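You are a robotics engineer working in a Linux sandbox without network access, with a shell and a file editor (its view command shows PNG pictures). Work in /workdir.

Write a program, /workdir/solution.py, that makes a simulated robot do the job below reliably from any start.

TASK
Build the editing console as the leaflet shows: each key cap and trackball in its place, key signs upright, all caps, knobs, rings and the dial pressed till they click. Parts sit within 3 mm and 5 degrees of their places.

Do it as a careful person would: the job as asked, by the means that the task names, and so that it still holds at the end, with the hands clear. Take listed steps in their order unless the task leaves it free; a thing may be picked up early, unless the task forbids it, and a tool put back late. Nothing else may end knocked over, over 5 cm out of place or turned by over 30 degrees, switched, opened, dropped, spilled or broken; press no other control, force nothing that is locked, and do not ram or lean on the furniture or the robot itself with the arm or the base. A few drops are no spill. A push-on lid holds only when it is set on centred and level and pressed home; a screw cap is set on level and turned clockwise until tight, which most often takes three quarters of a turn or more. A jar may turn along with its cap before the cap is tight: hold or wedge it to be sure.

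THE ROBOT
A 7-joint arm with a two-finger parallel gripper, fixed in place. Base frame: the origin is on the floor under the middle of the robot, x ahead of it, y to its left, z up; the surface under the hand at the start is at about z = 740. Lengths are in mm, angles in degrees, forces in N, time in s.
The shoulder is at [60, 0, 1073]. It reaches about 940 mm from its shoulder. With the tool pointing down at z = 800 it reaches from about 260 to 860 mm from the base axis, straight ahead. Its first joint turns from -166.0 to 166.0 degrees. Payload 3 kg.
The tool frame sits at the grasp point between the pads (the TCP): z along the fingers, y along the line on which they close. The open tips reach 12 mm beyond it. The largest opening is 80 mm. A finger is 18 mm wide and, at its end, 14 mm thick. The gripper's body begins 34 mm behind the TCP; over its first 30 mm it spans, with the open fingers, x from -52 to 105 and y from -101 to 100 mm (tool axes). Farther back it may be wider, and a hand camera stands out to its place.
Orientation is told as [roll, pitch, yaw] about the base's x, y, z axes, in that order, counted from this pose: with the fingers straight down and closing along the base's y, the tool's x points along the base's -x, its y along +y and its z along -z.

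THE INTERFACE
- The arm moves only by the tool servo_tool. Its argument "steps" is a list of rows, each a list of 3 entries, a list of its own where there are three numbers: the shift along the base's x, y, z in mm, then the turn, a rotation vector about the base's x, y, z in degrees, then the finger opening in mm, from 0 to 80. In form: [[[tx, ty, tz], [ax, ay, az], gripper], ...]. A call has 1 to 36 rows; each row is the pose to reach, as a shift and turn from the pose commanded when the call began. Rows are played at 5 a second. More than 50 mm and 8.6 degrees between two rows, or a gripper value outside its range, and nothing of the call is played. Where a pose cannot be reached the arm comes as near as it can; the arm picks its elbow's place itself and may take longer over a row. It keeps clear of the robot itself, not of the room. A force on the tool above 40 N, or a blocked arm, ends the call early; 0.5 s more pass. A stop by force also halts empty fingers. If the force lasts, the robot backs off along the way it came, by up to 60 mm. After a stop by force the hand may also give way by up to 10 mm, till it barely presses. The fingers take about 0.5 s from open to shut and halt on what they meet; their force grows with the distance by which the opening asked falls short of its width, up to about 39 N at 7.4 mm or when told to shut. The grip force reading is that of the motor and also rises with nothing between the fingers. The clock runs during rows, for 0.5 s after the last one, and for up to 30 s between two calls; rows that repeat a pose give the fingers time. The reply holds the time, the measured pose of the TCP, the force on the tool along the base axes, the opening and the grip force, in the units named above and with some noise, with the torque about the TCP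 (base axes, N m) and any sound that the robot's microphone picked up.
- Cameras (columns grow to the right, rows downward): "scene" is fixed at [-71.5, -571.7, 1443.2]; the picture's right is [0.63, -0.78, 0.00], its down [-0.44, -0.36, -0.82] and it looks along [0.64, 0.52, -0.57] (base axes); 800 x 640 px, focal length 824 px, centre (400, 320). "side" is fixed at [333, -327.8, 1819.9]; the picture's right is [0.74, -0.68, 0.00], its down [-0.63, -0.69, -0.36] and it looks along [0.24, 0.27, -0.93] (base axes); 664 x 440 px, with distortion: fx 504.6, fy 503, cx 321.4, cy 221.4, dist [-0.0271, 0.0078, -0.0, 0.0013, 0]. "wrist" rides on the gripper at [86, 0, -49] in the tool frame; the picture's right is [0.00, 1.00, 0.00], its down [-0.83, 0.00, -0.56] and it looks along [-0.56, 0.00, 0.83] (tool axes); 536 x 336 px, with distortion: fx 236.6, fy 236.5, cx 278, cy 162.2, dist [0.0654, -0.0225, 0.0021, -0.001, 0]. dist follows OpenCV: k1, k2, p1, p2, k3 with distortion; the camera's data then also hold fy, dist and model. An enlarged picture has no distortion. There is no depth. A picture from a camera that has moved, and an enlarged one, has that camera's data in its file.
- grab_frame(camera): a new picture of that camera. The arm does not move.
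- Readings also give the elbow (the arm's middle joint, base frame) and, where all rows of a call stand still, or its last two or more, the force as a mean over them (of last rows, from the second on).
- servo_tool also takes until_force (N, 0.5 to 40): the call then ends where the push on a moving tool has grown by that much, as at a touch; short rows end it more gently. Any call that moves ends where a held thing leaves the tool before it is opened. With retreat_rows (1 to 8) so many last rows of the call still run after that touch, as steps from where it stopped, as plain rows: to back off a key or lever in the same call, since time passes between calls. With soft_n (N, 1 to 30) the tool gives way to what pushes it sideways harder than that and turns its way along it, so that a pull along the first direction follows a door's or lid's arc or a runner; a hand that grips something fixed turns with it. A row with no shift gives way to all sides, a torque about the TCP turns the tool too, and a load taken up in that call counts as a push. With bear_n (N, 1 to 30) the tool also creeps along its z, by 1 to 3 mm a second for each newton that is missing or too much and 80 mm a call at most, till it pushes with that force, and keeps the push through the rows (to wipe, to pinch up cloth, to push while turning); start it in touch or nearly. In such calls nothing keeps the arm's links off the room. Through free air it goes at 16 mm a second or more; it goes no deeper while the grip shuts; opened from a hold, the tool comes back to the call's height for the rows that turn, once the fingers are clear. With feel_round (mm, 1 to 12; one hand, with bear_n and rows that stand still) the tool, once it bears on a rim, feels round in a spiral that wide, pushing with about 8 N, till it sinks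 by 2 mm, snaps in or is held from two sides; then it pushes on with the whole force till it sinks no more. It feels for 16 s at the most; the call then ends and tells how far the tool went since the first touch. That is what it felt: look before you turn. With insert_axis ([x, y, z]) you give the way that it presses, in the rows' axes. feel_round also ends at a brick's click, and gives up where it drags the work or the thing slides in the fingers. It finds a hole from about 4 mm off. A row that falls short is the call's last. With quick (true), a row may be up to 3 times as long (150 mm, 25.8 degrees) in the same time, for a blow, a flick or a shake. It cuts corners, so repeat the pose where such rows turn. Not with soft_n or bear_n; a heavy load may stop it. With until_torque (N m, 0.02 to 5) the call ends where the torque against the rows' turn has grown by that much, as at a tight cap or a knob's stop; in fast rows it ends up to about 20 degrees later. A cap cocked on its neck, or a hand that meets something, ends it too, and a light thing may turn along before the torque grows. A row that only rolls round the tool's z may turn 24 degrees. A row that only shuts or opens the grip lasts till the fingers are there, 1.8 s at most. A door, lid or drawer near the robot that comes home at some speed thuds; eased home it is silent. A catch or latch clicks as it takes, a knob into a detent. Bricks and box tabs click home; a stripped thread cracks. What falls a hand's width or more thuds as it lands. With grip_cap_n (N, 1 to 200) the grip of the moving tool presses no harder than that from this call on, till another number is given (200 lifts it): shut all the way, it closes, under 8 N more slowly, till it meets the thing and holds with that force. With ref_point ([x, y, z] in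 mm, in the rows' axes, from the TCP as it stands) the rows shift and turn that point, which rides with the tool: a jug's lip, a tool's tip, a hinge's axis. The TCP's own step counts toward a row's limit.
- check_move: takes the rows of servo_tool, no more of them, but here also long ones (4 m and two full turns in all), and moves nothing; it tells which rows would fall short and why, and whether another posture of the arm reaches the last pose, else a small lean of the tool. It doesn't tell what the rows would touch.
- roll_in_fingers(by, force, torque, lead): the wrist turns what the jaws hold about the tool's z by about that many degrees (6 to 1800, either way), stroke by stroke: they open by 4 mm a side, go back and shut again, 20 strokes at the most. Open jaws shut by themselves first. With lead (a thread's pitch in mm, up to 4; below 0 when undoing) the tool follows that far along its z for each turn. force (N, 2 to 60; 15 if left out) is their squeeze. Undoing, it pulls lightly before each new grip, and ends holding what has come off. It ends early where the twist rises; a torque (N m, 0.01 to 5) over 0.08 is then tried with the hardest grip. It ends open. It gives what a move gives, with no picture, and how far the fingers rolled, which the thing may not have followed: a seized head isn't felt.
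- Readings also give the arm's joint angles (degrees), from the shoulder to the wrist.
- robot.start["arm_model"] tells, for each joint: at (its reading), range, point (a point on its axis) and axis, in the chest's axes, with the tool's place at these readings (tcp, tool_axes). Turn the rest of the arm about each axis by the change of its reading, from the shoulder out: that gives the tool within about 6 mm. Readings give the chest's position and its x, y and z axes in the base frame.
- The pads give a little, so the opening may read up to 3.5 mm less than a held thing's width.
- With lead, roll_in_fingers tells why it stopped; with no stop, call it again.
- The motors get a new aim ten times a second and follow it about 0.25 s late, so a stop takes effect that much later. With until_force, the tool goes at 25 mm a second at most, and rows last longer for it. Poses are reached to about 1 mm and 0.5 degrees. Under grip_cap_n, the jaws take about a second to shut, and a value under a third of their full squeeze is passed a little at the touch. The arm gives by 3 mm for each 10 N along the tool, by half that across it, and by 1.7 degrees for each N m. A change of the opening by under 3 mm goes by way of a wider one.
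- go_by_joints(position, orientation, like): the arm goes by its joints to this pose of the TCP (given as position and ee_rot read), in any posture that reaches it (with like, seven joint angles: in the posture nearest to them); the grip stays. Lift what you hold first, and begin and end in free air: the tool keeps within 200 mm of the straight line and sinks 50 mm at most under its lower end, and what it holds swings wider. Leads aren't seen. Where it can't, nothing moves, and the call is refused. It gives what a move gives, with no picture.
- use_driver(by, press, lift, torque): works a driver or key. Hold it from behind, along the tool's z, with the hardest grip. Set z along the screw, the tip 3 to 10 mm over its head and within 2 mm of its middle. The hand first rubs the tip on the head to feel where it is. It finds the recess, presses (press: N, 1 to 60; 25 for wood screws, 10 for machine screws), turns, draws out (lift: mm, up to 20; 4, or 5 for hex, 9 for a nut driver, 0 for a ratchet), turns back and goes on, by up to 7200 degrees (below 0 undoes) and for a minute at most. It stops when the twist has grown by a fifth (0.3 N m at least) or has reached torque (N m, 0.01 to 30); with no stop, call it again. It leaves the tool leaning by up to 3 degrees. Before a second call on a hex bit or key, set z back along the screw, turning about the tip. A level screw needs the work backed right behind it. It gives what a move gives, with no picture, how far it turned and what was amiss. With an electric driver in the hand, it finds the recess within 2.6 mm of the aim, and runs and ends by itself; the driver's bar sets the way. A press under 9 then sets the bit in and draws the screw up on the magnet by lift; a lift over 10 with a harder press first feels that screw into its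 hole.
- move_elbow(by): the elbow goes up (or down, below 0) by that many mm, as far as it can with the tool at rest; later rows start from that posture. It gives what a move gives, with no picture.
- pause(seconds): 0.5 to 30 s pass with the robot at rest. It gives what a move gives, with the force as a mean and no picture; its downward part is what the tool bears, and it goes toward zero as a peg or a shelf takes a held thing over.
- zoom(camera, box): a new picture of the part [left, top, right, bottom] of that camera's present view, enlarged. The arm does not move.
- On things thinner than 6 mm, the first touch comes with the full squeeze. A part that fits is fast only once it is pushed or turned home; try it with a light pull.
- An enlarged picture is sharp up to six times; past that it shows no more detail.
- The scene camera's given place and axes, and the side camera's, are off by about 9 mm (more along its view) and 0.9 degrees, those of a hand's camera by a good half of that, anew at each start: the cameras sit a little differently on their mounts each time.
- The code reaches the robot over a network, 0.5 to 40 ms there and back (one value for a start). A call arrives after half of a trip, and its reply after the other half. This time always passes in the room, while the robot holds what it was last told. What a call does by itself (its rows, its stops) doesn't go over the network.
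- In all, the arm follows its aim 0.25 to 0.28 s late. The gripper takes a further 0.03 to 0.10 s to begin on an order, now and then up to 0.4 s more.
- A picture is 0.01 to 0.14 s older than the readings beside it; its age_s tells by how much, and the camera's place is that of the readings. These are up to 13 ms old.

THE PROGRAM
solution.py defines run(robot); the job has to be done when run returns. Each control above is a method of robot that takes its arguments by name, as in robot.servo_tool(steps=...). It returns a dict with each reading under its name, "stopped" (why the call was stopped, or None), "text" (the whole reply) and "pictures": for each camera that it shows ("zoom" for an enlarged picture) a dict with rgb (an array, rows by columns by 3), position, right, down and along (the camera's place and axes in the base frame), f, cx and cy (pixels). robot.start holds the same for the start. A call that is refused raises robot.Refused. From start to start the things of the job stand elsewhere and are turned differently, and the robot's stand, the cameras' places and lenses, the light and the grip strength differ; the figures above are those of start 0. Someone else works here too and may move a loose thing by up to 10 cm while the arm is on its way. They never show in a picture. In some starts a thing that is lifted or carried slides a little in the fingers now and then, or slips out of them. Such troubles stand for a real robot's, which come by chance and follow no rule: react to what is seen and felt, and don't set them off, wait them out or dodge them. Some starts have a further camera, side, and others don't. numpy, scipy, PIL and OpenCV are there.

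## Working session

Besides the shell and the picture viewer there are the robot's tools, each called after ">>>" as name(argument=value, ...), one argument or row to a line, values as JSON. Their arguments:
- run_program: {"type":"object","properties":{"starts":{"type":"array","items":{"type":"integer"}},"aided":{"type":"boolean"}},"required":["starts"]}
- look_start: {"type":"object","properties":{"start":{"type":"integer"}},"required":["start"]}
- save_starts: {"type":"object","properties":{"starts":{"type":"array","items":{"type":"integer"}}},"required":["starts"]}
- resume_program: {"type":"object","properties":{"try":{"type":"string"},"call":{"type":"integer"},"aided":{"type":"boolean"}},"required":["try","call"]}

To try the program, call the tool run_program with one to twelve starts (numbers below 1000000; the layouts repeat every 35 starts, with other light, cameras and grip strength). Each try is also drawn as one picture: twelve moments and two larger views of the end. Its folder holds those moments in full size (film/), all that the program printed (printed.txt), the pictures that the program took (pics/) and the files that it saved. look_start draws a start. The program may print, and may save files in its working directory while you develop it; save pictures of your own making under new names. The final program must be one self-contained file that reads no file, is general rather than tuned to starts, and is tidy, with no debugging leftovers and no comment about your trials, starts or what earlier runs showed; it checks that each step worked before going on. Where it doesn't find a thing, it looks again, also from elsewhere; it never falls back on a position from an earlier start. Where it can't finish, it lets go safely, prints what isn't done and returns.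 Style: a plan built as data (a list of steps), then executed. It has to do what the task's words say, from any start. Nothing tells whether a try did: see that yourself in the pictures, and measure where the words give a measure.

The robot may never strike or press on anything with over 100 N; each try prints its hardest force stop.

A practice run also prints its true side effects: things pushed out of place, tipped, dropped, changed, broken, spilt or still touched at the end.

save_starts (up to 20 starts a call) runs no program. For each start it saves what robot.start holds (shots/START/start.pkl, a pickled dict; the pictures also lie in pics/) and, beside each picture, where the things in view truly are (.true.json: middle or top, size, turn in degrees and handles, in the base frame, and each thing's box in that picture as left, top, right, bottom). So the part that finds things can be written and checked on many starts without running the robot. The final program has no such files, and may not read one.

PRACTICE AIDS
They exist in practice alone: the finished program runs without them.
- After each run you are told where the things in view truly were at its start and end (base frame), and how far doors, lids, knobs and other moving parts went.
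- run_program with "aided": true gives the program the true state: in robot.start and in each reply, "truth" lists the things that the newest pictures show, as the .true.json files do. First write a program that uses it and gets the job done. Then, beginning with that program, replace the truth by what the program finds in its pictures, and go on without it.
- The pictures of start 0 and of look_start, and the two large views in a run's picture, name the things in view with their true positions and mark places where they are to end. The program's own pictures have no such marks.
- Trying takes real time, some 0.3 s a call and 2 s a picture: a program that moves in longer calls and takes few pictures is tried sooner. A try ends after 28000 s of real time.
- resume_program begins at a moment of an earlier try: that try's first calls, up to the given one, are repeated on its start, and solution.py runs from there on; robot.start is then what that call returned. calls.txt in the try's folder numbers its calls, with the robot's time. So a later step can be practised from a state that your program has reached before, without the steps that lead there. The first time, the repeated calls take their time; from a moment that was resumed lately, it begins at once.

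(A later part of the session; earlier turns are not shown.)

```bash
cd /workdir && sed -n 520,1000p solution.py
```

```text
    """Looks for the ten colour bars near their expected place. Returns their contrast and their offset, a pose."""
    cell = 0.5
    count = int(2 * reach / cell) + 1
    corner = COLOUR_BARS.min(axis=0)[:2] - reach - 15.0
    axes = [np.arange(low, high + reach + 15.0, cell) for low, high in zip(corner, COLOUR_BARS.max(axis=0))]
    best = (-np.inf, np.eye(4))
    for yaw in yaws:
        plane = grid(*axes, PANEL_TOP) @ turn_z(yaw).T
        strip = cv2.blur(np.log(view.colours(plane).max(axis=-1) + 10.0), (34, 5))
        contrast = strip - np.maximum(np.roll(strip, 8, axis=0), np.roll(strip, -8, axis=0))
        contrast = np.minimum(contrast, 2 * strip - np.roll(strip, 18, axis=1) - np.roll(strip, -18, axis=1))
        contrast *= cv2.erode(view.shows(plane).astype(np.uint8), np.ones((21, 41), np.uint8))
        starts = np.rint((COLOUR_BARS[:, :2] - reach - corner) / cell).astype(int)
        total = np.mean([np.sqrt(np.maximum(contrast[i:i + count, j:j + count], 0.0)) for i, j in starts], axis=0)
        at = np.unravel_index(total.argmax(), total.shape)
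        if total[at] > best[0]:
            best = (total[at], pose_of(rotation=turn_z(yaw)) @ pose_of((*(np.array(at) * cell - reach), 0.0)))
    return best


def bar_pixel(view, frame, middle):
    """Where the picture shows the middle of a colour bar, or None."""
    for across, half, half_along, reach in ((1, 9.1, 0.6, 6.5), (0, 2.0, 7.0, 1.8), (1, 9.1, 0.8, 1.4)):
        steps = np.arange(-reach, reach, 0.05)
        edges = []
        for side in (-half, half):
            patch = grid(side + steps, np.linspace(-half_along, half_along, 15), 0.0)
            points = apply(frame, middle + (patch[..., [1, 0, 2]] if across else patch))
            if not view.shows(points).all():
                return None
            profile = gaussian_filter1d(view.colours(points).mean(axis=1), 4.0, axis=0, order=1, mode="nearest")
            slope = length(profile)
            weight = np.maximum(slope - 0.6 * slope.max(), 0.0)
            if slope.max() < 0.4 or weight[0] > 0 or weight[-1] > 0:
                return None
            edges.append(side + weight @ steps / weight.sum())
        if abs(edges[1] - edges[0] - 2 * half) > 0.4 + 0.15 * half:
            return None
        middle = middle + np.mean(edges) * np.eye(3)[across]
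    return view.project(apply(frame, middle))


def adjust(camera, sightings):
    """The camera correction and the console's offset that best explain the sighted bars, and the error in pixels."""
    spread = np.array([10.0, 10.0, 15.0, 1.0, 1.0, 1.0, 30.0, 30.0, 5.0, 3.0])
    given = [camera.given_pose(picture) for picture, _, _ in sightings]

    def poses(x):
        return pose_of(x[:3], turn(x[3:6])), pose_of(x[6:9], turn_z(x[9]))

    def misfit(x):
        correction, offset = poses(x)
        errors = [0.3 * x / spread]
        for pose, (picture, bars, pixels) in zip(given, sightings):
            local = apply(inverse(pose @ correction) @ offset, bars)
            centre = np.array([picture["cx"], picture["cy"]]) - 0.5
            errors.append(np.ravel(local[:, :2] / local[:, 2:] * picture["f"] + centre - pixels))
        return np.concatenate(errors)

    fit = least_squares(misfit, least_squares(misfit, np.zeros(10)).x, loss="cauchy", f_scale=0.3)
    return *poses(fit.x), np.median(np.abs(fit.fun))


def calibrate(arm, camera):
    """Finds the exact bench frame and the camera's seat on its mount from several views of the colour bars."""
    sightings, readings, offset = [], [], np.eye(4)
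    cover = np.concatenate([COLOUR_BARS + (x, y, 0.0) for x in (-14.0, 14.0) for y in (-22.0, 22.0)])
    for eye, yaw, lean in CALIBRATION_VIEWS:
        pose = camera.tool_pose(np.array(eye, float), tool_rotation(yaw, lean))
        if arm.spare_reach(pose) < 0:
            continue
        arm.move(pose)
        picture = camera.picture(apply(offset, cover))
        view = View(picture, inverse(offset) @ camera.given_pose(picture) @ camera.correction)
        slip = match_bars(view, 16.0)[1]
        pixels = [(bar, bar_pixel(view, slip, bar)) for bar in COLOUR_BARS]
        pixels = [(bar, pixel) for bar, pixel in pixels if pixel is not None]
        if len(pixels) >= 4:
            sightings.append((picture, *map(np.array, zip(*pixels))))
            readings.append(arm.base_pose)
            camera.correction, offset, _ = adjust(camera, sightings)
    if len(sightings) >= 6:
        camera.match_readings([picture for picture, _, _ in sightings], readings)
        camera.correction, offset, error = adjust(camera, sightings)
        if error < 0.5:
            arm.frame = arm.frame @ offset
            return True
    return False


def console_guesses(arm, camera):
    """Yields likely bench frames: from the first pictures, then from new ones taken from other places."""
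    home = arm.base_pose
    pictures = list(arm.robot.start["pictures"].values())
    table = pose_of((0.0, 0.0, TABLE_HEIGHT))
    for swing in (None, 0.0, 30.0, -30.0, 60.0, -60.0):
        if swing is not None:
            arm.frame = table
            bearing = heading(home[:3, 3]) + swing
            arm.move(pose_of(turn_z(bearing) @ (480.0, 0.0, 380.0), tool_rotation(bearing)))
            pictures = [camera.picture(), arm.robot.grab_frame(camera="scene")["pictures"]["scene"]]
        matches = [match_board(View(picture, inverse(table) @ camera_pose(picture)), arm.base_shoulder)
                   for picture in pictures]
        for likeness, frame in sorted(matches, key=lambda match: -match[0]):
            if likeness > 0.28:
                yield table @ frame


def find_console(arm, camera):
    """Makes the bench frame the arm's working frame."""
    for frame in console_guesses(arm, camera):
        arm.frame = frame
        arm.move(camera.tool_pose(COLOUR_BARS.mean(axis=0) + (-127.0, 0.0, 315.0), tool_rotation(0.0)))
        picture = camera.picture(grid((-60.0, 130.0), (-90.0, 215.0), PANEL_TOP))
        matches = [(*match_bars(View(picture, camera.given_pose(picture) @ seat), 60.0, range(-8, 9)), seat)
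                   for seat in CAMERA_SEATS]
        contrast, offset, camera.correction = max(matches, key=lambda match: match[0])
        if contrast > 0.5:
            arm.frame = frame @ offset
            if calibrate(arm, camera):
                return
    raise Trouble("the console was not found")


def console_drift(view, drift):
    """The console's pose on the bench, from a view of its colour bars and its last known pose."""
    drift = drift @ match_bars(view.seen_from(drift), 16.0, np.arange(-5.0, 5.1, 1.0))[1]
    sighted = [(bar, pixel) for bar in COLOUR_BARS if (pixel := bar_pixel(view, drift, bar)) is not None]
    if len(sighted) < 5:
        return None
    bars, pixels = map(np.array, zip(*sighted))

    def moved(x):
        return drift @ pose_of((*x[:2], 0.0), turn_z(x[2]))

    return moved(least_squares(lambda x: np.ravel(view.project(apply(moved(x), bars)) - pixels), np.zeros(3),
                               loss="soft_l1", f_scale=0.3).x)


# ---------------------------------------------------------------- shapes

def circle(angles):
    return np.stack([np.cos(angles), np.sin(angles), np.zeros_like(angles)], axis=-1)


def box_distance(excess):
    return length(np.maximum(excess, 0.0)) + np.minimum(excess.max(axis=-1), 0.0)


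class Shape:
    """A solid round its own origin, with a width, a height, a radius and a skin of points."""

    @cached_property
    def span(self):
        return length(self.skin).max()


class Block(Shape):
    """A box with rounded edges."""

    INNER_EDGE = 0.35

    def __init__(self, size, rounding):
        self.half, self.rounding = np.array(size, float) / 2, rounding
        self.width, self.height, self.radius = size[1], size[2], length(self.half[:2]) - 0.4 * rounding
        axes = np.eye(3)
        self.edges = np.array([(axes[k], a * axes[k - 1], b * axes[k - 2])
                               for k in range(3) for a in (-1, 1) for b in (-1, 1)]).transpose(1, 0, 2)
        points = np.array([p for p in itertools.product(np.linspace(-1, 1, 5), repeat=3) if 1 in np.abs(p)])
        self.skin = points * (self.half - rounding) + rounding * unit(np.trunc(points))

    def distance(self, points):
        return box_distance(np.abs(points) - self.half + self.rounding) - self.rounding

    def outline(self, eye, density):
        """Points on the edges seen from the eye, the edges' directions there, and how distinct each should be."""
        along, first, second = self.edges
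        core = self.half - self.rounding
        middles = (first + second) * core
        sight = (eye - middles) * (1 - along)
        faces = sum((sight * normal).sum(axis=1) > self.rounding for normal in (first, second))
        grazing = unit(np.cross(along, sight))
        grazing *= np.sign((grazing * (first + second)).sum(axis=1, keepdims=True))
        middles = middles + self.rounding * np.where(faces[:, None] == 1, grazing, unit(first + second))
        count = 4 * density
        points = middles[:, None] + np.linspace(-0.88, 0.88, count)[:, None] * (along * core)[:, None]
        weights = np.where(faces == 1, 1.0, self.INNER_EDGE)
        seen = faces > 0
        return points[seen].reshape(-1, 3), np.repeat(along[seen], count, axis=0), np.repeat(weights[seen], count)


class Drum(Shape):
    """A cylinder; with a bore, a ring. A shiny one mirrors the ground, so that its foot hardly shows."""

    def __init__(self, diameter, height, bore=0.0, foot_bore=None, shiny=False, ribbed=False):
        self.width, self.radius, self.height = diameter, diameter / 2, height
        self.bore, self.foot_bore, self.ribbed = bore / 2, (foot_bore or bore) / 2, ribbed
        self.near_rim, self.foot = (1.0, 0.25) if shiny else (0.25, 0.7)
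        spokes = circle(np.linspace(0, 2 * np.pi, 24, endpoint=False))
        rims = [(self.radius, z) for z in (-0.5, -0.25, 0.0, 0.25, 0.5)]
        rims += [(max(r, self.radius / 2), z) for r, z in ((self.foot_bore, -0.5), (self.bore, 0.5))]
        self.skin = np.concatenate([r * spokes + z * height * UP for r, z in rims])

    def distance(self, points):
        radial = length(points[..., :2])
        outside = np.maximum(radial - self.radius, self.bore - radial) if self.bore else radial - self.radius
        return box_distance(np.stack([outside, np.abs(points[..., 2]) - self.height / 2], axis=-1))

    def outline(self, eye, density):
        end = np.copysign(self.height / 2, eye[2]) * UP
        end_seen = abs(eye[2]) > self.height / 2
        bearing = np.arctan2(eye[1], eye[0])
        spokes = circle(bearing + (np.arange(24 * density) + 0.5) * np.pi / (12 * density))
        around = spokes[:, [1, 0, 2]] * (-1.0, 1.0, 0.0)
        near = spokes @ eye > self.radius
        plain = np.ones(len(spokes))
        pieces = [(end + self.radius * spokes, around, np.where(near & end_seen, self.near_rim, 1.0)),
                  (self.radius * spokes[near] - end, around[near], self.foot * plain[near])]
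        if end_seen and (bore := self.bore if eye[2] > 0 else self.foot_bore):
            pieces.append((end + bore * spokes, around, plain))
        if self.ribbed and unit(eye)[2] > 0.3:
            pieces.append((end + 0.8 * self.radius * spokes, spokes, 1.5 * plain))
        elif self.ribbed and unit(eye)[2] > -0.3:
            facing = spokes[spokes @ unit(eye) > 0.55]
            for z in (-0.25, 0.25):
                pieces.append((self.radius * facing + z * self.height * UP, 0.0 * facing + UP, np.ones(len(facing))))
        if length(eye[:2]) > self.radius + 0.2 * abs(eye[2]):
            heights = np.linspace(-0.7, 0.7, 3 * density)[:, None] * end
            for spoke in circle(bearing + np.array([-1, 1]) * np.arccos(self.radius / length(eye[:2]))):
                pieces.append((self.radius * spoke + heights, np.tile(UP, (len(heights), 1)), np.ones(len(heights))))
        return tuple(map(np.concatenate, zip(*pieces)))


class Ball(Shape):
    def __init__(self, diameter):
        self.width, self.radius, self.height = diameter, diameter / 2, diameter
        self.skin = self.radius * unit(Block((2, 2, 2), 0.0).skin)

    def distance(self, points):
        return length(points) - self.radius

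    def outline(self, eye, density):
        axis = unit(eye)
        spokes = circle(np.arange(32 * density) * np.pi / (16 * density)) @ turn(lean_of(axis)).T
        ratio = self.radius / length(eye)
        points = self.radius * (ratio * axis + np.sqrt(max(1 - ratio ** 2, 0.0)) * spokes)
        return points, np.cross(axis, spokes), np.ones(len(points))


CAP = Block((20.0, 20.0, 13.0), 1.7)
KNOB = Drum(23.0, 18.0)
DIAL = Drum(35.8, 22.0, foot_bore=6.0, shiny=True, ribbed=True)
BALL_RING = Drum(56.0, 15.0, bore=33.0, foot_bore=43.6, shiny=True)
SHUTTLE_RING = Drum(57.5, 14.0, bore=38.4)
BALL = Ball(34.0)
RINGS = (BALL_RING, SHUTTLE_RING)
PART_SHAPES = (CAP, KNOB, BALL, *RINGS, DIAL)


# ---------------------------------------------------------------- fitting shapes to pictures

def pictured_outline(shape, pose, view, density):
    """The outline's points, with their pixels, their normals in the picture and their weights."""
    points, directions, weights = shape.outline(apply(inverse(pose), view.eye), density)
    placed = apply(pose, points)
    pixels = view.project(placed)
    along = unit(view.project(placed + 0.1 * directions @ pose[:3, :3].T) - pixels)
    return points, pixels, along[:, ::-1] * (1.0, -1.0), weights


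def seen_outline(shape, pose, view, density):
    """As much of the pictured outline as the view shows."""
    outline = pictured_outline(shape, pose, view, density)
    seen = view.inside(outline[1], 2.0) & ~view.hides(apply(pose, outline[0]))
    return [column[seen] for column in outline]


def nearest_edges(view, pixels, normals, reach):
    """How far along each normal the clearest edge of that direction lies, and how clear it is (0 to 1)."""
    steps = np.linspace(-reach, reach, 2 * int(np.clip(2 * reach, 4, 24)) + 1)
    tensor = sample(view.edge_tensor, pixels[:, None] + steps[:, None] * normals[:, None])
    strength, clarity = view.edges_across(tensor, normals[:, :1], normals[:, 1:])
    peaks = np.zeros_like(strength, bool)
    peaks[:, 1:-1] = (strength[:, 1:-1] >= strength[:, :-2]) & (strength[:, 1:-1] > strength[:, 2:])
    best = np.clip((peaks * clarity * np.sqrt(strength) * np.exp(-(steps / reach) ** 2)).argmax(axis=1),
                   1, len(steps) - 2)
    rows = np.arange(len(pixels))
    before, at, after = (strength[rows, best + k] for k in (-1, 0, 1))
    fraction = np.clip(0.5 * (after - before) / np.maximum(2 * at - before - after, 1e-9), -0.5, 0.5)
    return steps[best] + fraction * (steps[1] - steps[0]), (clarity * peaks)[rows, best]


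def refine(shape, pose, views, reaches=(3.0, 2.0, 1.5, 1.0, 0.7, 0.5), freedom=(1, 1, 1, 1, 1, 1)):
    """Moves the shape until its outline lies on the edges in the views. Freedom: three shifts, three turns."""
    free = np.flatnonzero(freedom)
    for reach in reaches:
        matrix, vector = 0.02 * np.eye(len(free)), np.zeros(len(free))
        for view in views:
            points, pixels, normals, weights = seen_outline(shape, pose, view, 3)
            if len(points) == 0:
                continue
            scale = view.scale(pose[:3, 3])
            offsets, clarity = nearest_edges(view, pixels, normals, max(reach * scale, 1.5))
            arms = points @ pose[:3, :3].T
            moved = view.project((arms + pose[:3, 3])[:, None] + 0.01 * np.eye(3)) - pixels[:, None]
            by_shift = np.einsum("nkp,np->nk", moved, normals) / (0.01 * scale)
            slopes = np.c_[by_shift, np.cross(arms, by_shift) / shape.radius][:, free]
            errors = offsets / scale
            weights = weights * clarity * min(scale, 6.0) / (1 + (errors / (0.5 * reach)) ** 2)
            matrix += slopes.T @ (slopes * weights[:, None])
            vector += slopes.T @ (errors * weights)
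        step = np.zeros(6)
        step[free] = np.linalg.solve(matrix + 0.002 * np.trace(matrix) * np.eye(len(free)), vector)
        pose = pose_of(pose[:3, 3] + step[:3], turn(np.degrees(step[3:] / shape.radius)) @ pose[:3, :3])
    return pose


def support(shape, pose, view):
    """The share of the outline that lies on edges in the view; edges of one direction alone count for little."""
    points, pixels, normals, weights = seen_outline(shape, pose, view, 3)
    if len(points) < 20:
        return 0.0
    tolerance = 0.7 + 0.35 * view.scale(pose[:3, 3])
    offsets, clarity = nearest_edges(view, pixels, normals, 1.6 * tolerance)
    weights = weights * (circle(np.arange(6) * np.pi / 6)[:, :2] @ normals.T) ** 4
    shares = weights @ (clarity * np.exp(-0.5 * (offsets / tolerance) ** 2)) / (weights.sum(axis=1) + 1e-6)
    return float(np.sqrt(shares.mean() * shares.min()))


class Scan:
    """Tries a shape's outline at many places that lie close together."""

    def __init__(self, views, places):
        self.places, self.middle = places, places.mean(axis=0)
        self.views = []
        for view in views:
            spots = np.rint(view.project(places)).astype(int) @ (1, view.size[0])
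            self.views.append((view, view.project(self.middle), *np.unique(spots, return_inverse=True)))

    def likeness(self, shape, rotation):
        total = 0.0
        for view, centre, spots, spot_of_place in self.views:
            _, pixels, normals, weights = pictured_outline(shape, pose_of(self.middle, rotation), view, 1)
            layers = np.rint(heading(normals.T) * View.DIRECTIONS / 180.0).astype(int) % View.DIRECTIONS
            offsets = np.rint(pixels - centre).astype(int) @ (1, view.size[0]) + layers * view.size.prod()
            share = view.edge_layers.take(spots[:, None] + offsets, mode="clip") @ (weights / weights.sum())
            total = total + np.sqrt(share)[spot_of_place]
        return (total / len(self.views)) ** 2

    def best(self, shape, rotations, count=1):
        """The likeliest few of the rotations, each as its likeness and its pose at the best place."""
        table = np.array([self.likeness(shape, rotation) for rotation in rotations])
        return [(table[k].max(), pose_of(self.places[table[k].argmax()], rotations[k]))
                for k in np.argsort(-table.max(axis=1))[:count]]


# ---------------------------------------------------------------- the bench

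@dataclass(eq=False)
class Thing:
    shape: object
    pose: np.ndarray
    support: float = 0.0  # how well the pictures bear it out
    misfits: dict = field(default_factory=dict)  # how far its colour is from that of each part
    name: str = ""  # known once it has been seen from close by
    fitted: bool = False  # seen to sit in its place

    @property
    def place(self):
        return self.pose[:3, 3]

    @property
    def skin(self):
        return apply(self.pose, self.shape.skin)

    def distance(self, points):
        return self.shape.distance((points - self.place) @ self.pose[:3, :3])


class Casing(Block):
    """The console's body, with the wells for the trackballs."""

    def distance(self, points):
        off_centre = np.min([length(points[..., :2] - socket) for socket in SOCKETS], axis=0)
        return np.maximum(super().distance(points), np.minimum(17.6 - off_centre, points[..., 2] - WELL_FLOOR))


def slab(x0, x1, y0, y1, top):
    return Thing(Block((x1 - x0, y1 - y0, 2 * top), 0.0), pose_of(((x0 + x1) / 2, (y0 + y1) / 2, 0.0)))


def peg(x, y, diameter, top, bore=0.0):
    return Thing(Drum(diameter, 2 * top, bore), pose_of((x, y, 0.0)))


FLOORS = ((*BOARD, BOARD_TOP), (*NEXT_BOARD, BOARD_TOP), (*CONSOLE, PANEL_TOP))
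CASING = Thing(Casing(2 * np.array((*CONSOLE[1::2], PANEL_TOP)), 0.0), pose_of())
LARGE_THINGS = (
    slab(*BOARD, BOARD_TOP), slab(*NEXT_BOARD, BOARD_TOP),
    slab(-80.0, 8.0, 470.0, 540.0, 98.0),  # the neighbour's posts
    slab(60.0, 155.0, 463.0, 550.0, 122.0),  # the neighbour's filter and fan
    slab(-110.0, 440.0, 580.0, 1100.0, 230.0),  # the rest of the neighbour's work
    slab(435.0, 600.0, -900.0, 1100.0, 1000.0),  # the wall
    Thing(Block((100.0, 430.0, 310.0), 0.0), pose_of((328.0, -182.0, 108.0), turn((0.0, 29.7, 0.0)))))  # the leaflet
FIXED_THINGS = (
    *LARGE_THINGS,
    slab(55.0, 162.0, 439.0, 560.0, 27.0),  # the filter's stand
    *(peg(x, 415.0, 26.0, 23.0) for x in (-71.0, -11.0, 50.0, 110.0)),  # the neighbour's nuts
    *(peg(x, -215.0, 32.0, 13.5, bore=22.0) for x in (-70.0, 0.0, 70.0)),  # wooden rests on the board
    peg(310.0, 178.0, 140.0, 30.0), peg(290.0, 510.0, 130.0, 30.0))  # the firm cores of two rags
CONSOLE_THINGS = (
    CASING, *(slab(x - 7.5, x + 7.5, y - 7.5, y + 7.5, 40.7) for x, y in STEMS),
    *(peg(*at, 5.6, 46.3) for at in STEMS),
    *(peg(*at, 6.0, 50.0) for at in KNOB_SHAFTS), *(peg(*at, 42.7, 41.0, bore=35.3) for at in SOCKETS),
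    peg(*JOG_SHAFT, 36.2, 42.0), peg(*JOG_SHAFT, 6.0, 53.0))
SCREENS = [(thing.pose, thing.shape.half - 1.0) for thing in (CASING, *LARGE_THINGS)]


def floor_height(points):
    return np.max([within(floor, points) * floor[4] for floor in FLOORS], axis=0)


class Obstacles:
    """The table, the fixed things, some parts, and the console, which may have slid a little."""

    def __init__(self, parts=(), drift=np.eye(4)):
        self.drift = drift
        self.things = [*FIXED_THINGS, *(Thing(thing.shape, drift @ thing.pose) for thing in CONSOLE_THINGS), *parts]
        self.low = np.array([thing.skin.min(axis=0) for thing in self.things]) - 1.0
        self.high = np.array([thing.skin.max(axis=0) for thing in self.things]) + 1.0

    def clearance(self, points, limit=0.0):
        """The least distance from the points to any obstacle, up to a limit; below 0 inside one."""
        least = min(points[:, 2].min(), limit)
        low, high = self.low - limit, self.high + limit
        near = np.flatnonzero(np.all((low < points.max(axis=0)) & (high > points.min(axis=0)), axis=1))
        inside = np.logical_and.reduce([(points[:, k] > low[near, k, None]) & (points[:, k] < high[near, k, None])
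                                        for k in range(3)])
        for k in np.flatnonzero(inside.any(axis=1)):
            least = min(least, self.things[near[k]].distance(points[inside[k]]).min())
        return least


BARE_BENCH = Obstacles()


# ---------------------------------------------------------------- colours and signs

FLOOR_TINTS = {0.0: (1.0, 1.0, 1.0), BOARD_TOP: (1.28, 1.09, 0.9), PANEL_TOP: (0.49, 0.5, 0.54)}
PARTS = {  # each part's shape, and its colour as a share of the table's
    "green cap": (CAP, (0.43, 1.03, 0.54)), "red cap": (CAP, (1.29, 0.41, 0.41)),
    "yellow cap": (CAP, (1.47, 1.34, 0.37)), "blue cap": (CAP, (0.39, 0.61, 1.42)),
    "purple cap": (CAP, (0.82, 0.46, 1.21)), "brown cap": (CAP, (0.85, 0.57, 0.46)),
    "orange cap": (CAP, (1.46, 0.81, 0.34)), "white cap": (CAP, (1.5, 1.51, 1.65)),
    "teal cap": (CAP, (0.34, 1.04, 1.14)), "pink cap": (CAP, (1.47, 0.93, 1.22)),
    "black ball": (BALL, (0.28, 0.27, 0.27)), "grey ball": (BALL, (0.76, 0.76, 0.8)),
    "white ball": (BALL, (1.27, 1.25, 1.26)), "knob": (KNOB, (0.37, 0.36, 0.4)),
    "ball ring": (BALL_RING, (1.32, 1.34, 1.52)), "shuttle ring": (SHUTTLE_RING, (0.39, 0.39, 0.44)),
    "dial": (DIAL, (1.08, 1.08, 1.23))}
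LETTERS = {  # each letter's width, and its stroke as x, y, x, y, ...
    "A": (72, (10, 64, 36, 5, 62, 64, 54, 46, 18, 46)),
    "C": (72, (61, 18, 53, 9, 39, 5, 19, 13, 11, 35, 19, 56, 39, 64, 53, 60, 62, 50)),
    "D": (72, (14, 6, 38, 6, 55, 14, 62, 35, 55, 55, 38, 63, 14, 63, 14, 6)),
    "I": (28, (14, 5, 14, 64)),
    "K": (72, (14, 5, 14, 64, 14, 45, 57, 5, 32, 30, 60, 64)),
    "M": (83, (14, 64, 14, 5, 20, 5, 42, 64, 63, 5, 69, 5, 69, 64)),
    "N": (72, (14, 64, 14, 5, 58, 64, 58, 5)),
    "O": (78, (39, 5, 19, 13, 11, 35, 19, 56, 39, 64, 59, 56, 67, 35, 59, 13, 39, 5)),
    "R": (72, (14, 64, 14, 6, 48, 6, 59, 14, 59, 28, 48, 37, 14, 37, 42, 37, 60, 64)),
    "T": (61, (6, 6, 55, 6, 30, 6, 30, 64)),
    "U": (72, (14, 5, 14, 46, 21, 60, 36, 64, 51, 60, 58, 46, 58, 5))}
WORDS = {"green cap": "IN", "red cap": "OUT", "yellow cap": "CUT", "blue cap": "MARK", "purple cap": "UNDO"}
SYMBOLS = {  # on a face of 240 units: arrowheads as their base and tip, and bars as their two sides
    "brown cap": ([(185, 82)], [(54, 82)]), "orange cap": ([(119, 41), (191, 117)], []),
    "white cap": ([(75, 184)], []), "teal cap": ([(48, 125), (121, 198)], []), "pink cap": ([(56, 158)], [(159, 186)])}
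LIGHT_MARKS = ("green cap", "red cap", "blue cap", "purple cap", "brown cap", "teal cap")
HOLE = "hole"
OVERTURN = pose_of(rotation=np.diag([1.0, -1.0, -1.0]))


def tint_of(thing, views):
```

```bash
cd /workdir && sed -n 1000,1460p solution.py
```

```text
def tint_of(thing, views):
    """The thing's colour as a share of the table's colour in the same light."""
    shape = thing.shape
    spokes = circle(np.arange(40) * np.pi / 20)
    inside = apply(thing.pose, spokes * 0.8 * shape.radius if shape in RINGS else 0.75 * shape.skin)
    around = np.concatenate([thing.place + spokes * (shape.span + gap) for gap in (5.0, 10.0, 16.0)])
    around[:, 2] = floor_height(around)
    floors = np.array([FLOOR_TINTS[height] for height in around[:, 2]])
    return np.mean([np.median(view.colours(inside), axis=0) / (np.median(view.colours(around) / floors, axis=0) + 1.0)
                    for view in views], axis=0)


def colour_misfits(thing, views):
    """For each part of the thing's shape, how far the thing's colour is from it; up to about 1 is usual."""
    seen = np.log(tint_of(thing, views) + 0.2)
    misfits = {}
    for name, (shape, tint) in PARTS.items():
        if shape is thing.shape:
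            known = np.log(np.add(tint, 0.2))
            shade = np.mean(seen - known)
            misfits[name] = np.hypot(length(seen - known - shade) / (0.09 + 0.3 * known.std()),
                                     shade / (0.6 if shape in (BALL_RING, DIAL) else 0.22))
    return misfits


@cache
def drawn_mark(name):
    """The inner 16 mm of a face with a cap's sign or with a hole, at 4 pixels per mm."""
    face = np.zeros((240, 240), np.uint8)
    if name in WORDS:
        widths = [LETTERS[letter][0] for letter in WORDS[name]]
        size = min(1.13, 173.0 / sum(widths))
        for k, letter in enumerate(WORDS[name]):
            stroke = np.reshape(LETTERS[letter][1], (-1, 2)) + (sum(widths[:k]) - sum(widths) / 2, -36.0)
            cv2.polylines(face, [np.int32(120.5 + size * stroke)], False, 255, round(13 * size))
    elif name in SYMBOLS:
        for base, tip in SYMBOLS[name][0]:
            cv2.fillPoly(face, [np.int32([(base, 65), (base, 174), (tip, 120)])], 255)
        for left, right in SYMBOLS[name][1]:
            face[65:175, left:right] = 255
    else:
        cv2.circle(face, (120, 120), 42, 255, -1)
    mark = cv2.GaussianBlur(cv2.resize(np.float32(face), (80, 80), interpolation=cv2.INTER_AREA), (0, 0), 0.8)
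    return mark[8:-8, 8:-8] * (1 if name in LIGHT_MARKS else -1)


def unshaded(image, seen):
    """The seen part of an image, less its gradual changes."""
    weight = np.float32(seen)
    shading = cv2.GaussianBlur(image * weight, (0, 0), 10.0) / (cv2.GaussianBlur(weight, (0, 0), 10.0) + 1e-6)
    return (image - shading) * weight


def top_faces(shape, pose, views):
    """The inner 18 mm of the shape's top, with its x pointing up, and the part of it that is in sight, per view."""
    steps = np.arange(8.875, -9.0, -0.25)
    points = apply(pose, grid(steps, steps, shape.height / 2))
    faces = []
    for view in views:
        seen = view.shows(points) & ~view.hides(points - 5.0 * UP)
        if unit(view.eye - pose[:3, 3]) @ pose[:3, 2] > 0.35 and seen.mean() > 0.4:
            face = np.sqrt(view.colours(points)).mean(axis=-1)
            faces.append((unshaded(cv2.GaussianBlur(face, (0, 0), 0.7), seen), seen))
    return faces


def mark_likeness(faces, name, quarter_turns=0):
    """How well the faces show the mark, turned anticlockwise by so many quarters."""
    mark = np.rot90(drawn_mark(name), quarter_turns)
    return np.mean([cv2.matchTemplate(face, unshaded(mark, seen[4:-4, 4:-4]), cv2.TM_CCOEFF_NORMED).max()
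                    for face, seen in faces] or [0.0])


def read_sign(pose, views, misfits):
    """The likeness, the name and the true pose of a cap with this top, or with this top turned by quarters."""
    faces = top_faces(CAP, pose, views)
    readings = [(mark_likeness(faces, name, k), name, pose @ pose_of(rotation=turn_z(90.0 * k)))
                for name in misfits if misfits[name] < min(misfits.values()) + 1.5 for k in range(4)]
    return max(readings, key=lambda reading: reading[0] - 0.1 * misfits[reading[1]])


# ---------------------------------------------------------------- finding parts in pictures

# What a part must show from close by: more if it resembles the shadows in an empty socket, less if its edges are faint.
LEAST_SUPPORT = dict.fromkeys(PART_SHAPES, 0.44) | {KNOB: 0.54, BALL: 0.48, DIAL: 0.4}


def either_way_up(shape, rotations):
    """The rotations, and their overturned twins for the shapes whose top and foot differ in outline."""
    return rotations + [rotation @ OVERTURN[:3, :3] for rotation in rotations if shape in (BALL_RING, DIAL)]


def attitudes(shape, tilts, step):
    """Rotations of the shape that are tilted by these angles and about a step apart otherwise."""
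    if shape is BALL:
        return [np.eye(3)]
    rotations = []
    for tilt in tilts:
        count = max(1, 4 * round(90.0 * np.sin(np.radians(tilt)) / step))
        for bearing in np.arange(count) * 360.0 / count:
            for spin in np.arange(0.0, 90.0, step) if shape is CAP else (0.0,):
                rotations.append(turn_z(bearing) @ turn((0.0, tilt, 0.0)) @ turn_z(spin))
    return either_way_up(shape, rotations)


@cache
def ways_to_lie(shape, at_a_step, propped=False):
    """Heights of the shape's middle with its rotations: flat or on a board's edge, on its side, and propped up."""
    flat = attitudes(shape, (0.0,), 15.0)
    if shape is BALL:
        return [(shape.radius, flat)]
    if at_a_step:
        tilt = 370.0 / shape.radius
        flat += attitudes(shape, (tilt,), min(1.5 * tilt, 30.0))
    sideways = [turn_z(bearing) @ turn((0.0, 90.0, 0.0)) for bearing in range(0, 180, 15)]
    ways = [(shape.height / 2, flat), (shape.width / 2, either_way_up(shape, sideways))]
    for tilt in range(0, 76, 15) if propped else ():
        height = -(shape.skin @ turn((0.0, tilt, 0.0))[2]).min() + 14.0 * (tilt == 0)
        ways.append((height, attitudes(shape, (tilt,), 22.5 if shape is CAP else 15.0)))
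    return ways


def fit(shape, pose, views, **options):
    pose = refine(shape, pose, views, **options)
    return Thing(shape, pose, support=np.mean([support(shape, pose, view) ** 0.5 for view in views]) ** 2)


def credit(thing):
    """The thing's support, weighed by how well its shape shows, and less if it is on its side, as parts seldom are."""
    stance = 1.0 if abs(thing.pose[2, 2]) > 0.6 else 0.85 if thing.shape in (CAP, KNOB) else 0.7
    return thing.support * stance * {BALL: 0.86, DIAL: 1.15}.get(thing.shape, 1.0)


def overlap(one, other):
    """Whether two things share so much room that only one of them can be there. A ring fits round a fitted ball."""
    if {one.shape, other.shape} == {BALL, BALL_RING} and (one if one.shape is BALL else other).fitted:
        return False
    apart = length(one.place - other.place)
    return apart < one.shape.span + other.shape.span and (
        apart < 8.0 or min(one.distance(other.skin).min(), other.distance(one.skin).min()) < -3.5)


def on_a_place(shape, pose, obstacles):
    """Whether the pose is on or just over a place that is meant for the shape."""
    middle = apply(inverse(obstacles.drift), pose[:3, 3])
    return any(PARTS[step.part][0] is shape and -2.5 < middle[2] - step.place[2] < 14.0
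               and length(middle[:2] - step.place[:2]) < 3.0 for step in PLAN)


def can_lie_there(thing, obstacles):
    return abs(obstacles.clearance(thing.skin, 5.0)) < 3.5 or on_a_place(thing.shape, thing.pose, obstacles)


def spot_parts(views, area, obstacles, lost_shape):
    """What may be parts within a rectangle of the bench, going by outline and colour. A lost one may lie anyhow."""
    edges = [np.linspace(low, high, int(np.ceil((high - low) / 48.0)) + 1) for low, high in (area[:2], area[2:])]
    for (x0, x1), (y0, y1) in itertools.product(*map(itertools.pairwise, edges)):
        around = grid(np.arange(x0 - 15.0, x1 + 15.0), np.arange(y0 - 15.0, y1 + 15.0), 15.0)
        if min(view.busyness(around) for view in views) < 15.0:
            continue
        floors = floor_height(around)
        levels = np.unique(np.r_[floors.ravel(), floors.min() + 4.5 * (np.ptp(floors) > 0)])
        if floors.max() == PANEL_TOP:
            levels = np.r_[levels, PANEL_TOP + 5.0, PANEL_TOP - 10.0]
        plane = grid(np.arange(x0, x1, 0.9), np.arange(y0, y1, 0.9), 0.0).reshape(-1, 3)
        for shape in PART_SHAPES:
            for height, rotations in ways_to_lie(shape, len(levels) > 1, shape is lost_shape):
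                scan = Scan(views, np.concatenate([plane + (level + height) * UP for level in levels]))
                likeness, pose = scan.best(shape, rotations)[0]
                if likeness > 0.42 and (shape in RINGS or BARE_BENCH.clearance(pose[None, :3, 3], 5.0) > 2.0
                                        or on_a_place(shape, pose, obstacles)):
                    thing = fit(shape, pose, views, reaches=(2.5, 2.0, 1.5, 1.0))
                    if not can_lie_there(thing, obstacles):  # depth is what far views tell least well
                        thing = fit(shape, pose, views, reaches=(1.5, 1.0), freedom=(1, 1, 0, 0, 0, 1))
                    thing.misfits = colour_misfits(thing, views)
                    colour_suits = min(thing.misfits.values()) < (3.0 if shape is lost_shape else 2.0)
                    if credit(thing) > 0.33 and colour_suits and can_lie_there(thing, obstacles):
                        yield thing


def pin_down(thing, views, obstacles):
    """The best fit of the thing's shape near its supposed pose in close views, or None."""
    shape = thing.shape
    coarse = [view.reduced(26.0 / (shape.span + 4.0) / view.scale(thing.place)) for view in views]
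    steps = np.arange(-7.0, 7.1, 1.0)
    scan = Scan(coarse, thing.place + np.array(list(itertools.product(steps, repeat=3))))
    poses = [thing.pose] + [pose for _, rotations in ways_to_lie(shape, True)
                            for _, pose in scan.best(shape, rotations, 2)]
    best = None
    for thorough in (False, True):
        if thorough:
            poses = [pose for _, pose in scan.best(shape, attitudes(shape, range(10, 91, 10), 13.0), 12)]
        for pose in poses:
            found = fit(shape, refine(shape, pose, coarse, (2.5, 2.0, 1.5)), views, reaches=(1.5, 1.0, 0.7, 0.5))
            if can_lie_there(found, obstacles) and (best is None or found.support > best.support):
                best = found
        if best and best.support > (0.55 if abs(best.pose[2, 2]) > 0.995 else 0.8):
            break
    if best and (shape is BALL or abs(best.pose[2, 2]) > (0.985 if shape is DIAL else 0.997)):
        pose = pose_of(best.place, turn(-lean_of(best.pose[:3, 2] * np.sign(best.pose[2, 2]))) @ best.pose[:3, :3])
        level = fit(shape, pose, views, reaches=(0.7, 0.5), freedom=(1, 1, 1, 0, 0, shape is CAP))
        best = level if level.support > best.support - 0.15 else best
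    if best and not within(CONSOLE, best.place):
        best.pose = shifted(best.pose, -BARE_BENCH.clearance(best.skin) * UP)
    return best


def recognise(thing, views, obstacles, names):
    """Which of the named parts' shapes close views show at a supposed part's place, in its pose; or None."""
    shapes = [shape for shape in PART_SHAPES if any(PARTS[name][0] is shape for name in names)]
    fits = [pin_down(thing, views, obstacles) if thing.shape in shapes else None]
    if fits[0] is None or fits[0].support < 0.72:
        foot = np.r_[thing.place[:2], thing.skin[:, 2].min()]
        fits += [pin_down(Thing(shape, pose_of(foot + shape.height / 2 * UP)), views, obstacles)
                 for shape in shapes if shape is not thing.shape]
    return max((found for found in fits if found and found.support > LEAST_SUPPORT[found.shape]), default=None,
               key=lambda found: found.support + credit(found) - 0.1 * min(colour_misfits(found, views).values()))


def identify(thing, views, names):
    """Gives the thing one of the names and finds which way up it is. Returns whether the views leave no doubt."""
    thing.misfits = {name: misfit for name, misfit in colour_misfits(thing, views).items() if name in names}
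    if thing.name in thing.misfits and within(CONSOLE, thing.place):  # the glossy panel is a poor gauge of colour
        thing.misfits[thing.name] *= 0.5
    thing.name = min(thing.misfits, key=thing.misfits.get)
    poses = sorted((thing.pose, thing.pose @ OVERTURN), key=lambda pose: -pose[2, 2])
    supports = np.array([np.mean([support(thing.shape, pose, view) for view in views]) for pose in poses])
    if thing.shape in (BALL, *RINGS):
        thing.pose = poses[np.argmax(supports) if thing.shape is BALL_RING else 0]
        return True
    faces = [top_faces(thing.shape, pose, views) for pose in poses]
    holes = np.array([mark_likeness(side, HOLE) for side in faces])
    if thing.shape is not CAP:
        thing.pose = poses[np.argmax(supports + [0.3 - hole if side else 0.0 for side, hole in zip(faces, holes)])]
        return holes.max() > 0.5 or np.ptp(supports) > 0.15 or all(faces) or thing.pose[2, 2] > 0.6
    signs, names, poses = zip(*(read_sign(pose, views, thing.misfits) for pose in poses))
    votes = np.maximum(signs, 0.3) - np.maximum(holes, 0.3)
    top = np.argmax(votes)
    thing.name, thing.pose = names[top], poses[top]
    return max(signs[top], holes[1 - top]) > 0.6 and np.ptp(votes) > 0.08


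def pose_in_hand(part, view):
    """Where a held part sits between the pads. Its supposed pose stands unless the view speaks against it."""
    shape, freedom, reaches = part.shape, (1, 1, 1, 0, part.shape is not BALL, 0), (1.0, 0.7, 0.5, 0.4)
    near = max((fit(shape, shifted(part.pose, z * UP), [view], reaches=reaches, freedom=(0, 1, 1, 0, 0, 0))
                for z in (-0.8, 0.8)), key=lambda thing: thing.support)
    coarse = [view.reduced(40.0 / (shape.span + 4.0) / view.scale(part.place))]
    pitches = (0,) if shape is BALL else range(-40, 41, 4)
    rotations = [turn((0.0, pitch, 0.0)) @ part.pose[:3, :3] for pitch in pitches]
    ray = unit((part.place - view.eye) * (1, 0, 1))
    across = np.arange(-14.0, 14.1, 0.4)[:, None] * np.cross(ray, (0.0, 1.0, 0.0))
    guesses = [guess for depth in range(-12, 13, 2)
               for guess in Scan(coarse, part.place + depth * ray + across).best(shape, rotations, 3)]
    fits = [fit(shape, refine(shape, pose, coarse, (1.5, 1.0), freedom), [view], reaches=reaches, freedom=freedom)
            for _, pose in sorted(guesses, key=lambda guess: -guess[0])[:12]]

    def belief(thing):
        change = length((thing.place - part.place)[::2]) + 0.2 * angle_between(thing.pose[:3, 2], part.pose[:3, 2])
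        return thing.support + 0.1 * (thing is near) - 0.008 * change

    best = max([near, *fits], key=belief)
    slid = best.support > 0.3 and (best is not near or abs(best.place[2] - part.place[2]) > 1.5)
    return pose_of(best.place * (1, 0, 1), best.pose[:3, :3]) if slid else part.pose


# ---------------------------------------------------------------- planning grasps

TIGHT, ROOMY = 1.3, 5.0  # the margins that the fingers must have and that they should have
PITCH_RANGE = (-30.0, 48.0)  # how far the hand leans at the table, with the camera's side down and up
HOVER = 100.0


@cache
def hand_points(opening, margin):
    """Points on the fingers, the gripper's body, the camera and the wrist, in the tool frame."""
    points = []
    for z in (13.0, 9.0, 4.0, -3.0, -12.0, -22.0, -34.0):
        half, thick = 9.0 + margin, 14.0 + margin + 0.26 * (12.0 - z)
        for x, y in itertools.product(np.linspace(-half, half, 5), np.linspace(0.0, thick, 4)):
            if z == 13.0 or abs(x) == half or y == thick:
                points += [(x, opening / 2 + y, z), (x, -opening / 2 - y, z)]
    margin *= 2.0
    xs, ys = np.linspace(-52.0 - margin, 34.0 + margin, 7), np.linspace(-101.0 - margin, 101.0 + margin, 15)
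    for x, y in itertools.product(xs, ys):
        points.append((x, y, margin - (46.0 if x < -45.0 else 37.0)))
        if x in xs[[0, -1]] or y in ys[[0, -1]]:
            points += [(x, y, -70.0), (x, y, -105.0)]
    for x, z in ((72.0, -56.0), (88.0, -50.0), (105.0, -54.0), (122.0, -75.0), (105.0, -95.0), (70.0, -120.0)):
        points += [(x + margin, y, z) for y in (-14.0 - margin, 0.0, 14.0 + margin)]
    spokes = circle(np.arange(16) * np.pi / 8)
    return np.concatenate([points, *((85.0 + margin) * spokes + z * UP for z in (-150.0, -210.0, -280.0))])


@cache
def wrist_points(margin):
    """Points on the wrist joint, which juts out to one side, with its axis as z."""
    spokes = circle(np.arange(20) * np.pi / 10)
    return np.concatenate([(52.0 + 2.0 * margin) * spokes + z * UP for z in np.linspace(-55.0, 132.0 + margin, 10)])


def wrist_pose(tool, shoulder):
    """The pose of the wrist joint, for an arm that has its elbow up."""
    axis, flange = tool[:3, 2], apply(tool, (0.0, 0.0, -207.0))
    inward = unit(shoulder - flange)
    for _ in range(3):
        span = shoulder - flange - 88.0 * inward
        along = min(392.0, (length(span) ** 2 + 392.8 ** 2 - 326.6 ** 2) / (2 * length(span)))
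        span = unit(span)
        forearm = along * span + np.sqrt(392.8 ** 2 - along ** 2) * unit(UP - span[2] * span)
        inward = unit(forearm - (forearm @ axis) * axis)
        inward *= np.sign(inward @ span)
    return pose_of(flange + 88.0 * inward, np.column_stack([axis, inward, np.cross(axis, inward)]))


@dataclass
class Grasp:
    tool: np.ndarray  # the tool's pose on the bench
    held: np.ndarray  # the part's pose in the tool frame
    opening: float
    square: bool  # by the flanks, as is needed to fit the part; any other grasp serves only to move it


def pitch_of(held):
    """How far the hand leans, with the camera's side up, when the part that it holds is upright."""
    return heading((-held[2, 2], held[0, 2]))


def landing(held):
    """How best to set a held part down: the hand's pitch, the part's tilt at rest, and how far it topples."""
    pitch = pitch_of(held)
    for tilt, most in ((0.0, 43.0), (90.0, 20.0), (180.0, 180.0)):
        wanted = pitch - np.copysign(tilt, pitch)
        allowed = np.clip(wanted, *PITCH_RANGE)
        if abs(wanted - allowed) <= most:
            return allowed, tilt, abs(wanted - allowed)


def backed_off(tool, distance):
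    """The tool drawn upward, but not along the line on which the fingers close."""
    return shifted(tool, distance * unit(UP - tool[2, 1] * tool[:3, 1]))


def closing_lines(part):
    """Yields hand attitudes, each with the turn that the closing fingers give the part and whether it is square."""
    for spin in np.arange(0.0, 360.0, 90.0 if part.shape is CAP else 15.0):
        line = part.pose[:3, :3] @ turn_z(spin)[:, 1]
        slope = 90.0 - angle_between(line, UP)
        for levelling in {0.0, np.clip(slope, -12.0, 12.0) * (abs(slope) > 3.0)} if abs(slope) < 35.0 else ():
            yield (turn_z(heading(line) - 90.0) @ turn((slope - levelling, 0.0, 0.0)),
                   levelling * unit(np.cross(UP, line)), True)
    if part.shape is CAP or part.pose[2, 2] < 0.9:
        yield from ((turn_z(yaw), np.zeros(3), False) for yaw in np.arange(0.0, 360.0, 15.0))


def holds(shape, attitude):
    """Places for a part's middle between the pads, each with a cost for a weak hold."""
    skin = shape.skin @ attitude.T
    depths = np.arange(5.0 if shape is BALL else 8.0, 20.5, 1.5)
    offsets = grid((0.0, -3.0, 3.0, -6.0, 6.0), depths, 0.0).reshape(-1, 3)[:, [0, 2, 1]]
    shares = 1.0
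    for side in (skin[:, 1], -skin[:, 1]):
        touching = skin[side > side.max() - 0.6] + offsets[:, None]
        margins = 12.0 - np.maximum(np.abs(touching[..., 0]), touching[..., 2])
        shares = np.minimum(shares, np.clip(margins / 3.0, 0.0, 1.0).mean(axis=1))
    weight = 300.0 if shape is BALL else 50.0
    return [(weight * (1.0 - share) ** 2 + 0.15 * offset[0] ** 2 + 0.2 * offset[2], offset)
            for share, offset in zip(shares, offsets) if share > 0.05]


def all_grasps(part):
    """Ways to take a part, each with a cost."""
    for hand, nudge, square in closing_lines(part):
        for pitch in np.arange(-36.0, 55.0, 6.0):
            rotation = hand @ turn((0.0, pitch, 0.0)) @ TOOL_DOWN
            attitude = TOOL_DOWN if part.shape is BALL else rotation.T @ turn(nudge) @ part.pose[:3, :3]
            _, tilt, topple = landing(attitude)
            rights_it = square and tilt <= (90.0 if part.pose[2, 2] < -0.4 else 0.0)
            cost = 0.15 * abs(pitch_of(attitude)) + 0.3 * (topple + length(nudge)) if rights_it else 60.0
            width = np.ptp(part.shape.skin @ attitude[1]).round()
            for (weakness, offset), gap in itertools.product(holds(part.shape, attitude), (9.0, 5.0)):
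                yield (cost + 0.1 * abs(pitch) + weakness + 1.5 * (9.0 - gap),
                       Grasp(pose_of(part.place - rotation @ offset, rotation), pose_of(offset, attitude),
                             width + gap, square))


class Planner:
    """Chooses grasps and places to let go at, among the parts as they lie now."""

    SET_ASIDE_COST = 18.0

    def __init__(self, arm, obstacles):
        self.arm, self.obstacles = arm, obstacles
        self.shoulder, self.yaw = arm.shoulder, arm.yaw_of(arm.pose)

    def room(self, tool, opening, margin=TIGHT):
        """0 if the hand has this margin all round, else less."""
        return min(self.obstacles.clearance(apply(tool, hand_points(opening, margin))),
                   self.obstacles.clearance(apply(wrist_pose(tool, self.shoulder), wrist_points(margin))))

    def fits(self, tool, opening):
        """Whether the hand can come down to this pose."""
        return (self.arm.spare_reach(tool) >= 0.0 and self.room(tool, opening) >= 0.0
                and all(self.room(backed_off(tool, up), opening) >= 0.0 for up in (12.0, 30.0, 70.0)))

    def awkwardness(self, tool, opening):
        """A cost for a hand that is cramped or an arm that is strained."""
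        return self.arm.strain(tool) - 1.5 * self.room(shifted(tool, -1.8 * UP), opening, ROOMY)

    def turning(self, tool):
        return 0.015 * abs(self.arm.yaw_of(tool) - self.yaw)

    def seatings(self, shape, held, place, slack):
        """Yields the tool poses that bring a held part upright to its place, with so much slack for the fingertips."""
        for yaw in (0.0,) if shape is CAP else np.arange(0.0, 360.0, 15.0):
            tool = self.obstacles.drift @ pose_of(place, turn_z(yaw)) @ inverse(held)
            if abs(pitch_of(held)) < 22.0 + 3.0 * slack and self.fits(shifted(tool, slack * UP), shape.width + 5.0):
                yield tool

    def seating(self, shape, held, place):
        return min(self.seatings(shape, held, place, 2.0), default=None,
                   key=lambda tool: self.awkwardness(tool, shape.width + 5.0) + self.turning(tool))

    def grasps(self, part, place=None):
        """Yields the grasps that the hand has room for, the best first; one that serves the place is better."""
        serves, waiting = {}, []
        for order, (cost, grasp) in enumerate(sorted(all_grasps(part), key=lambda entry: entry[0])):
            while waiting and waiting[0][0] <= cost:
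                yield heapq.heappop(waiting)[2]
            if self.fits(grasp.tool, grasp.opening):
                key = tuple(grasp.held[:3, 0 if part.shape is CAP else 2:].round(2).ravel())
                if key not in serves:
                    serves[key] = place is None or (
                        grasp.square and next(self.seatings(part.shape, grasp.held, place, -0.3), None) is not None)
                cost += self.awkwardness(grasp.tool, grasp.opening) + self.turning(grasp.tool)
                heapq.heappush(waiting, (cost + self.SET_ASIDE_COST * (not serves[key]), order, grasp))
        yield from (grasp for _, _, grasp in sorted(waiting))

    def free_spots(self, shape, near, away_from=None):
        """Level places with room for the fingers all round a part, the handiest first."""
        spots = grid(np.arange(-240.0, 130.0, 15.0), np.arange(-300.0, 310.0, 15.0), 0.0).reshape(-1, 3)
        spots = spots[~within(CONSOLE, spots, 20.0)]
        spots[:, 2] = floor_height(spots)
        costs = 0.4 * length(spots - near) + 0.3 * length(spots) + np.abs(length(spots - self.shoulder) - 620.0)
        disc = np.concatenate([circle(np.arange(24) * np.pi / 12) * r for r in np.arange(shape.span + 32.0, 0.0, -8.0)])
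        for spot in spots[np.argsort(costs)]:
            if (np.ptp(floor_height(spot + disc)) == 0 and self.obstacles.clearance(spot + disc + 3.0 * UP) >= 0.0
                    and (away_from is None or length(spot - away_from) > 130.0)):
                yield spot

    def set_downs(self, load, pitch, opening, spot):
        """The tool poses of this pitch that set a held part down at the spot, the best first."""
        tools = []
        for yaw in np.arange(0.0, 360.0, 20.0):
            tool = pose_of(spot, turn_z(yaw) @ turn((0.0, pitch, 0.0)) @ TOOL_DOWN)
            points = apply(tool, np.r_[load.skin, hand_points(opening, TIGHT)])
            tools.append(shifted(tool, (spot[2] + 0.1 - points[:, 2].min()) * UP))
        outward = unit((spot - self.shoulder)[:2])
        return sorted((tool for tool in tools if self.fits(tool, opening)),
                      key=lambda tool: self.turning(tool) + 8.0 * abs(tool[:2, 2] @ outward))
```

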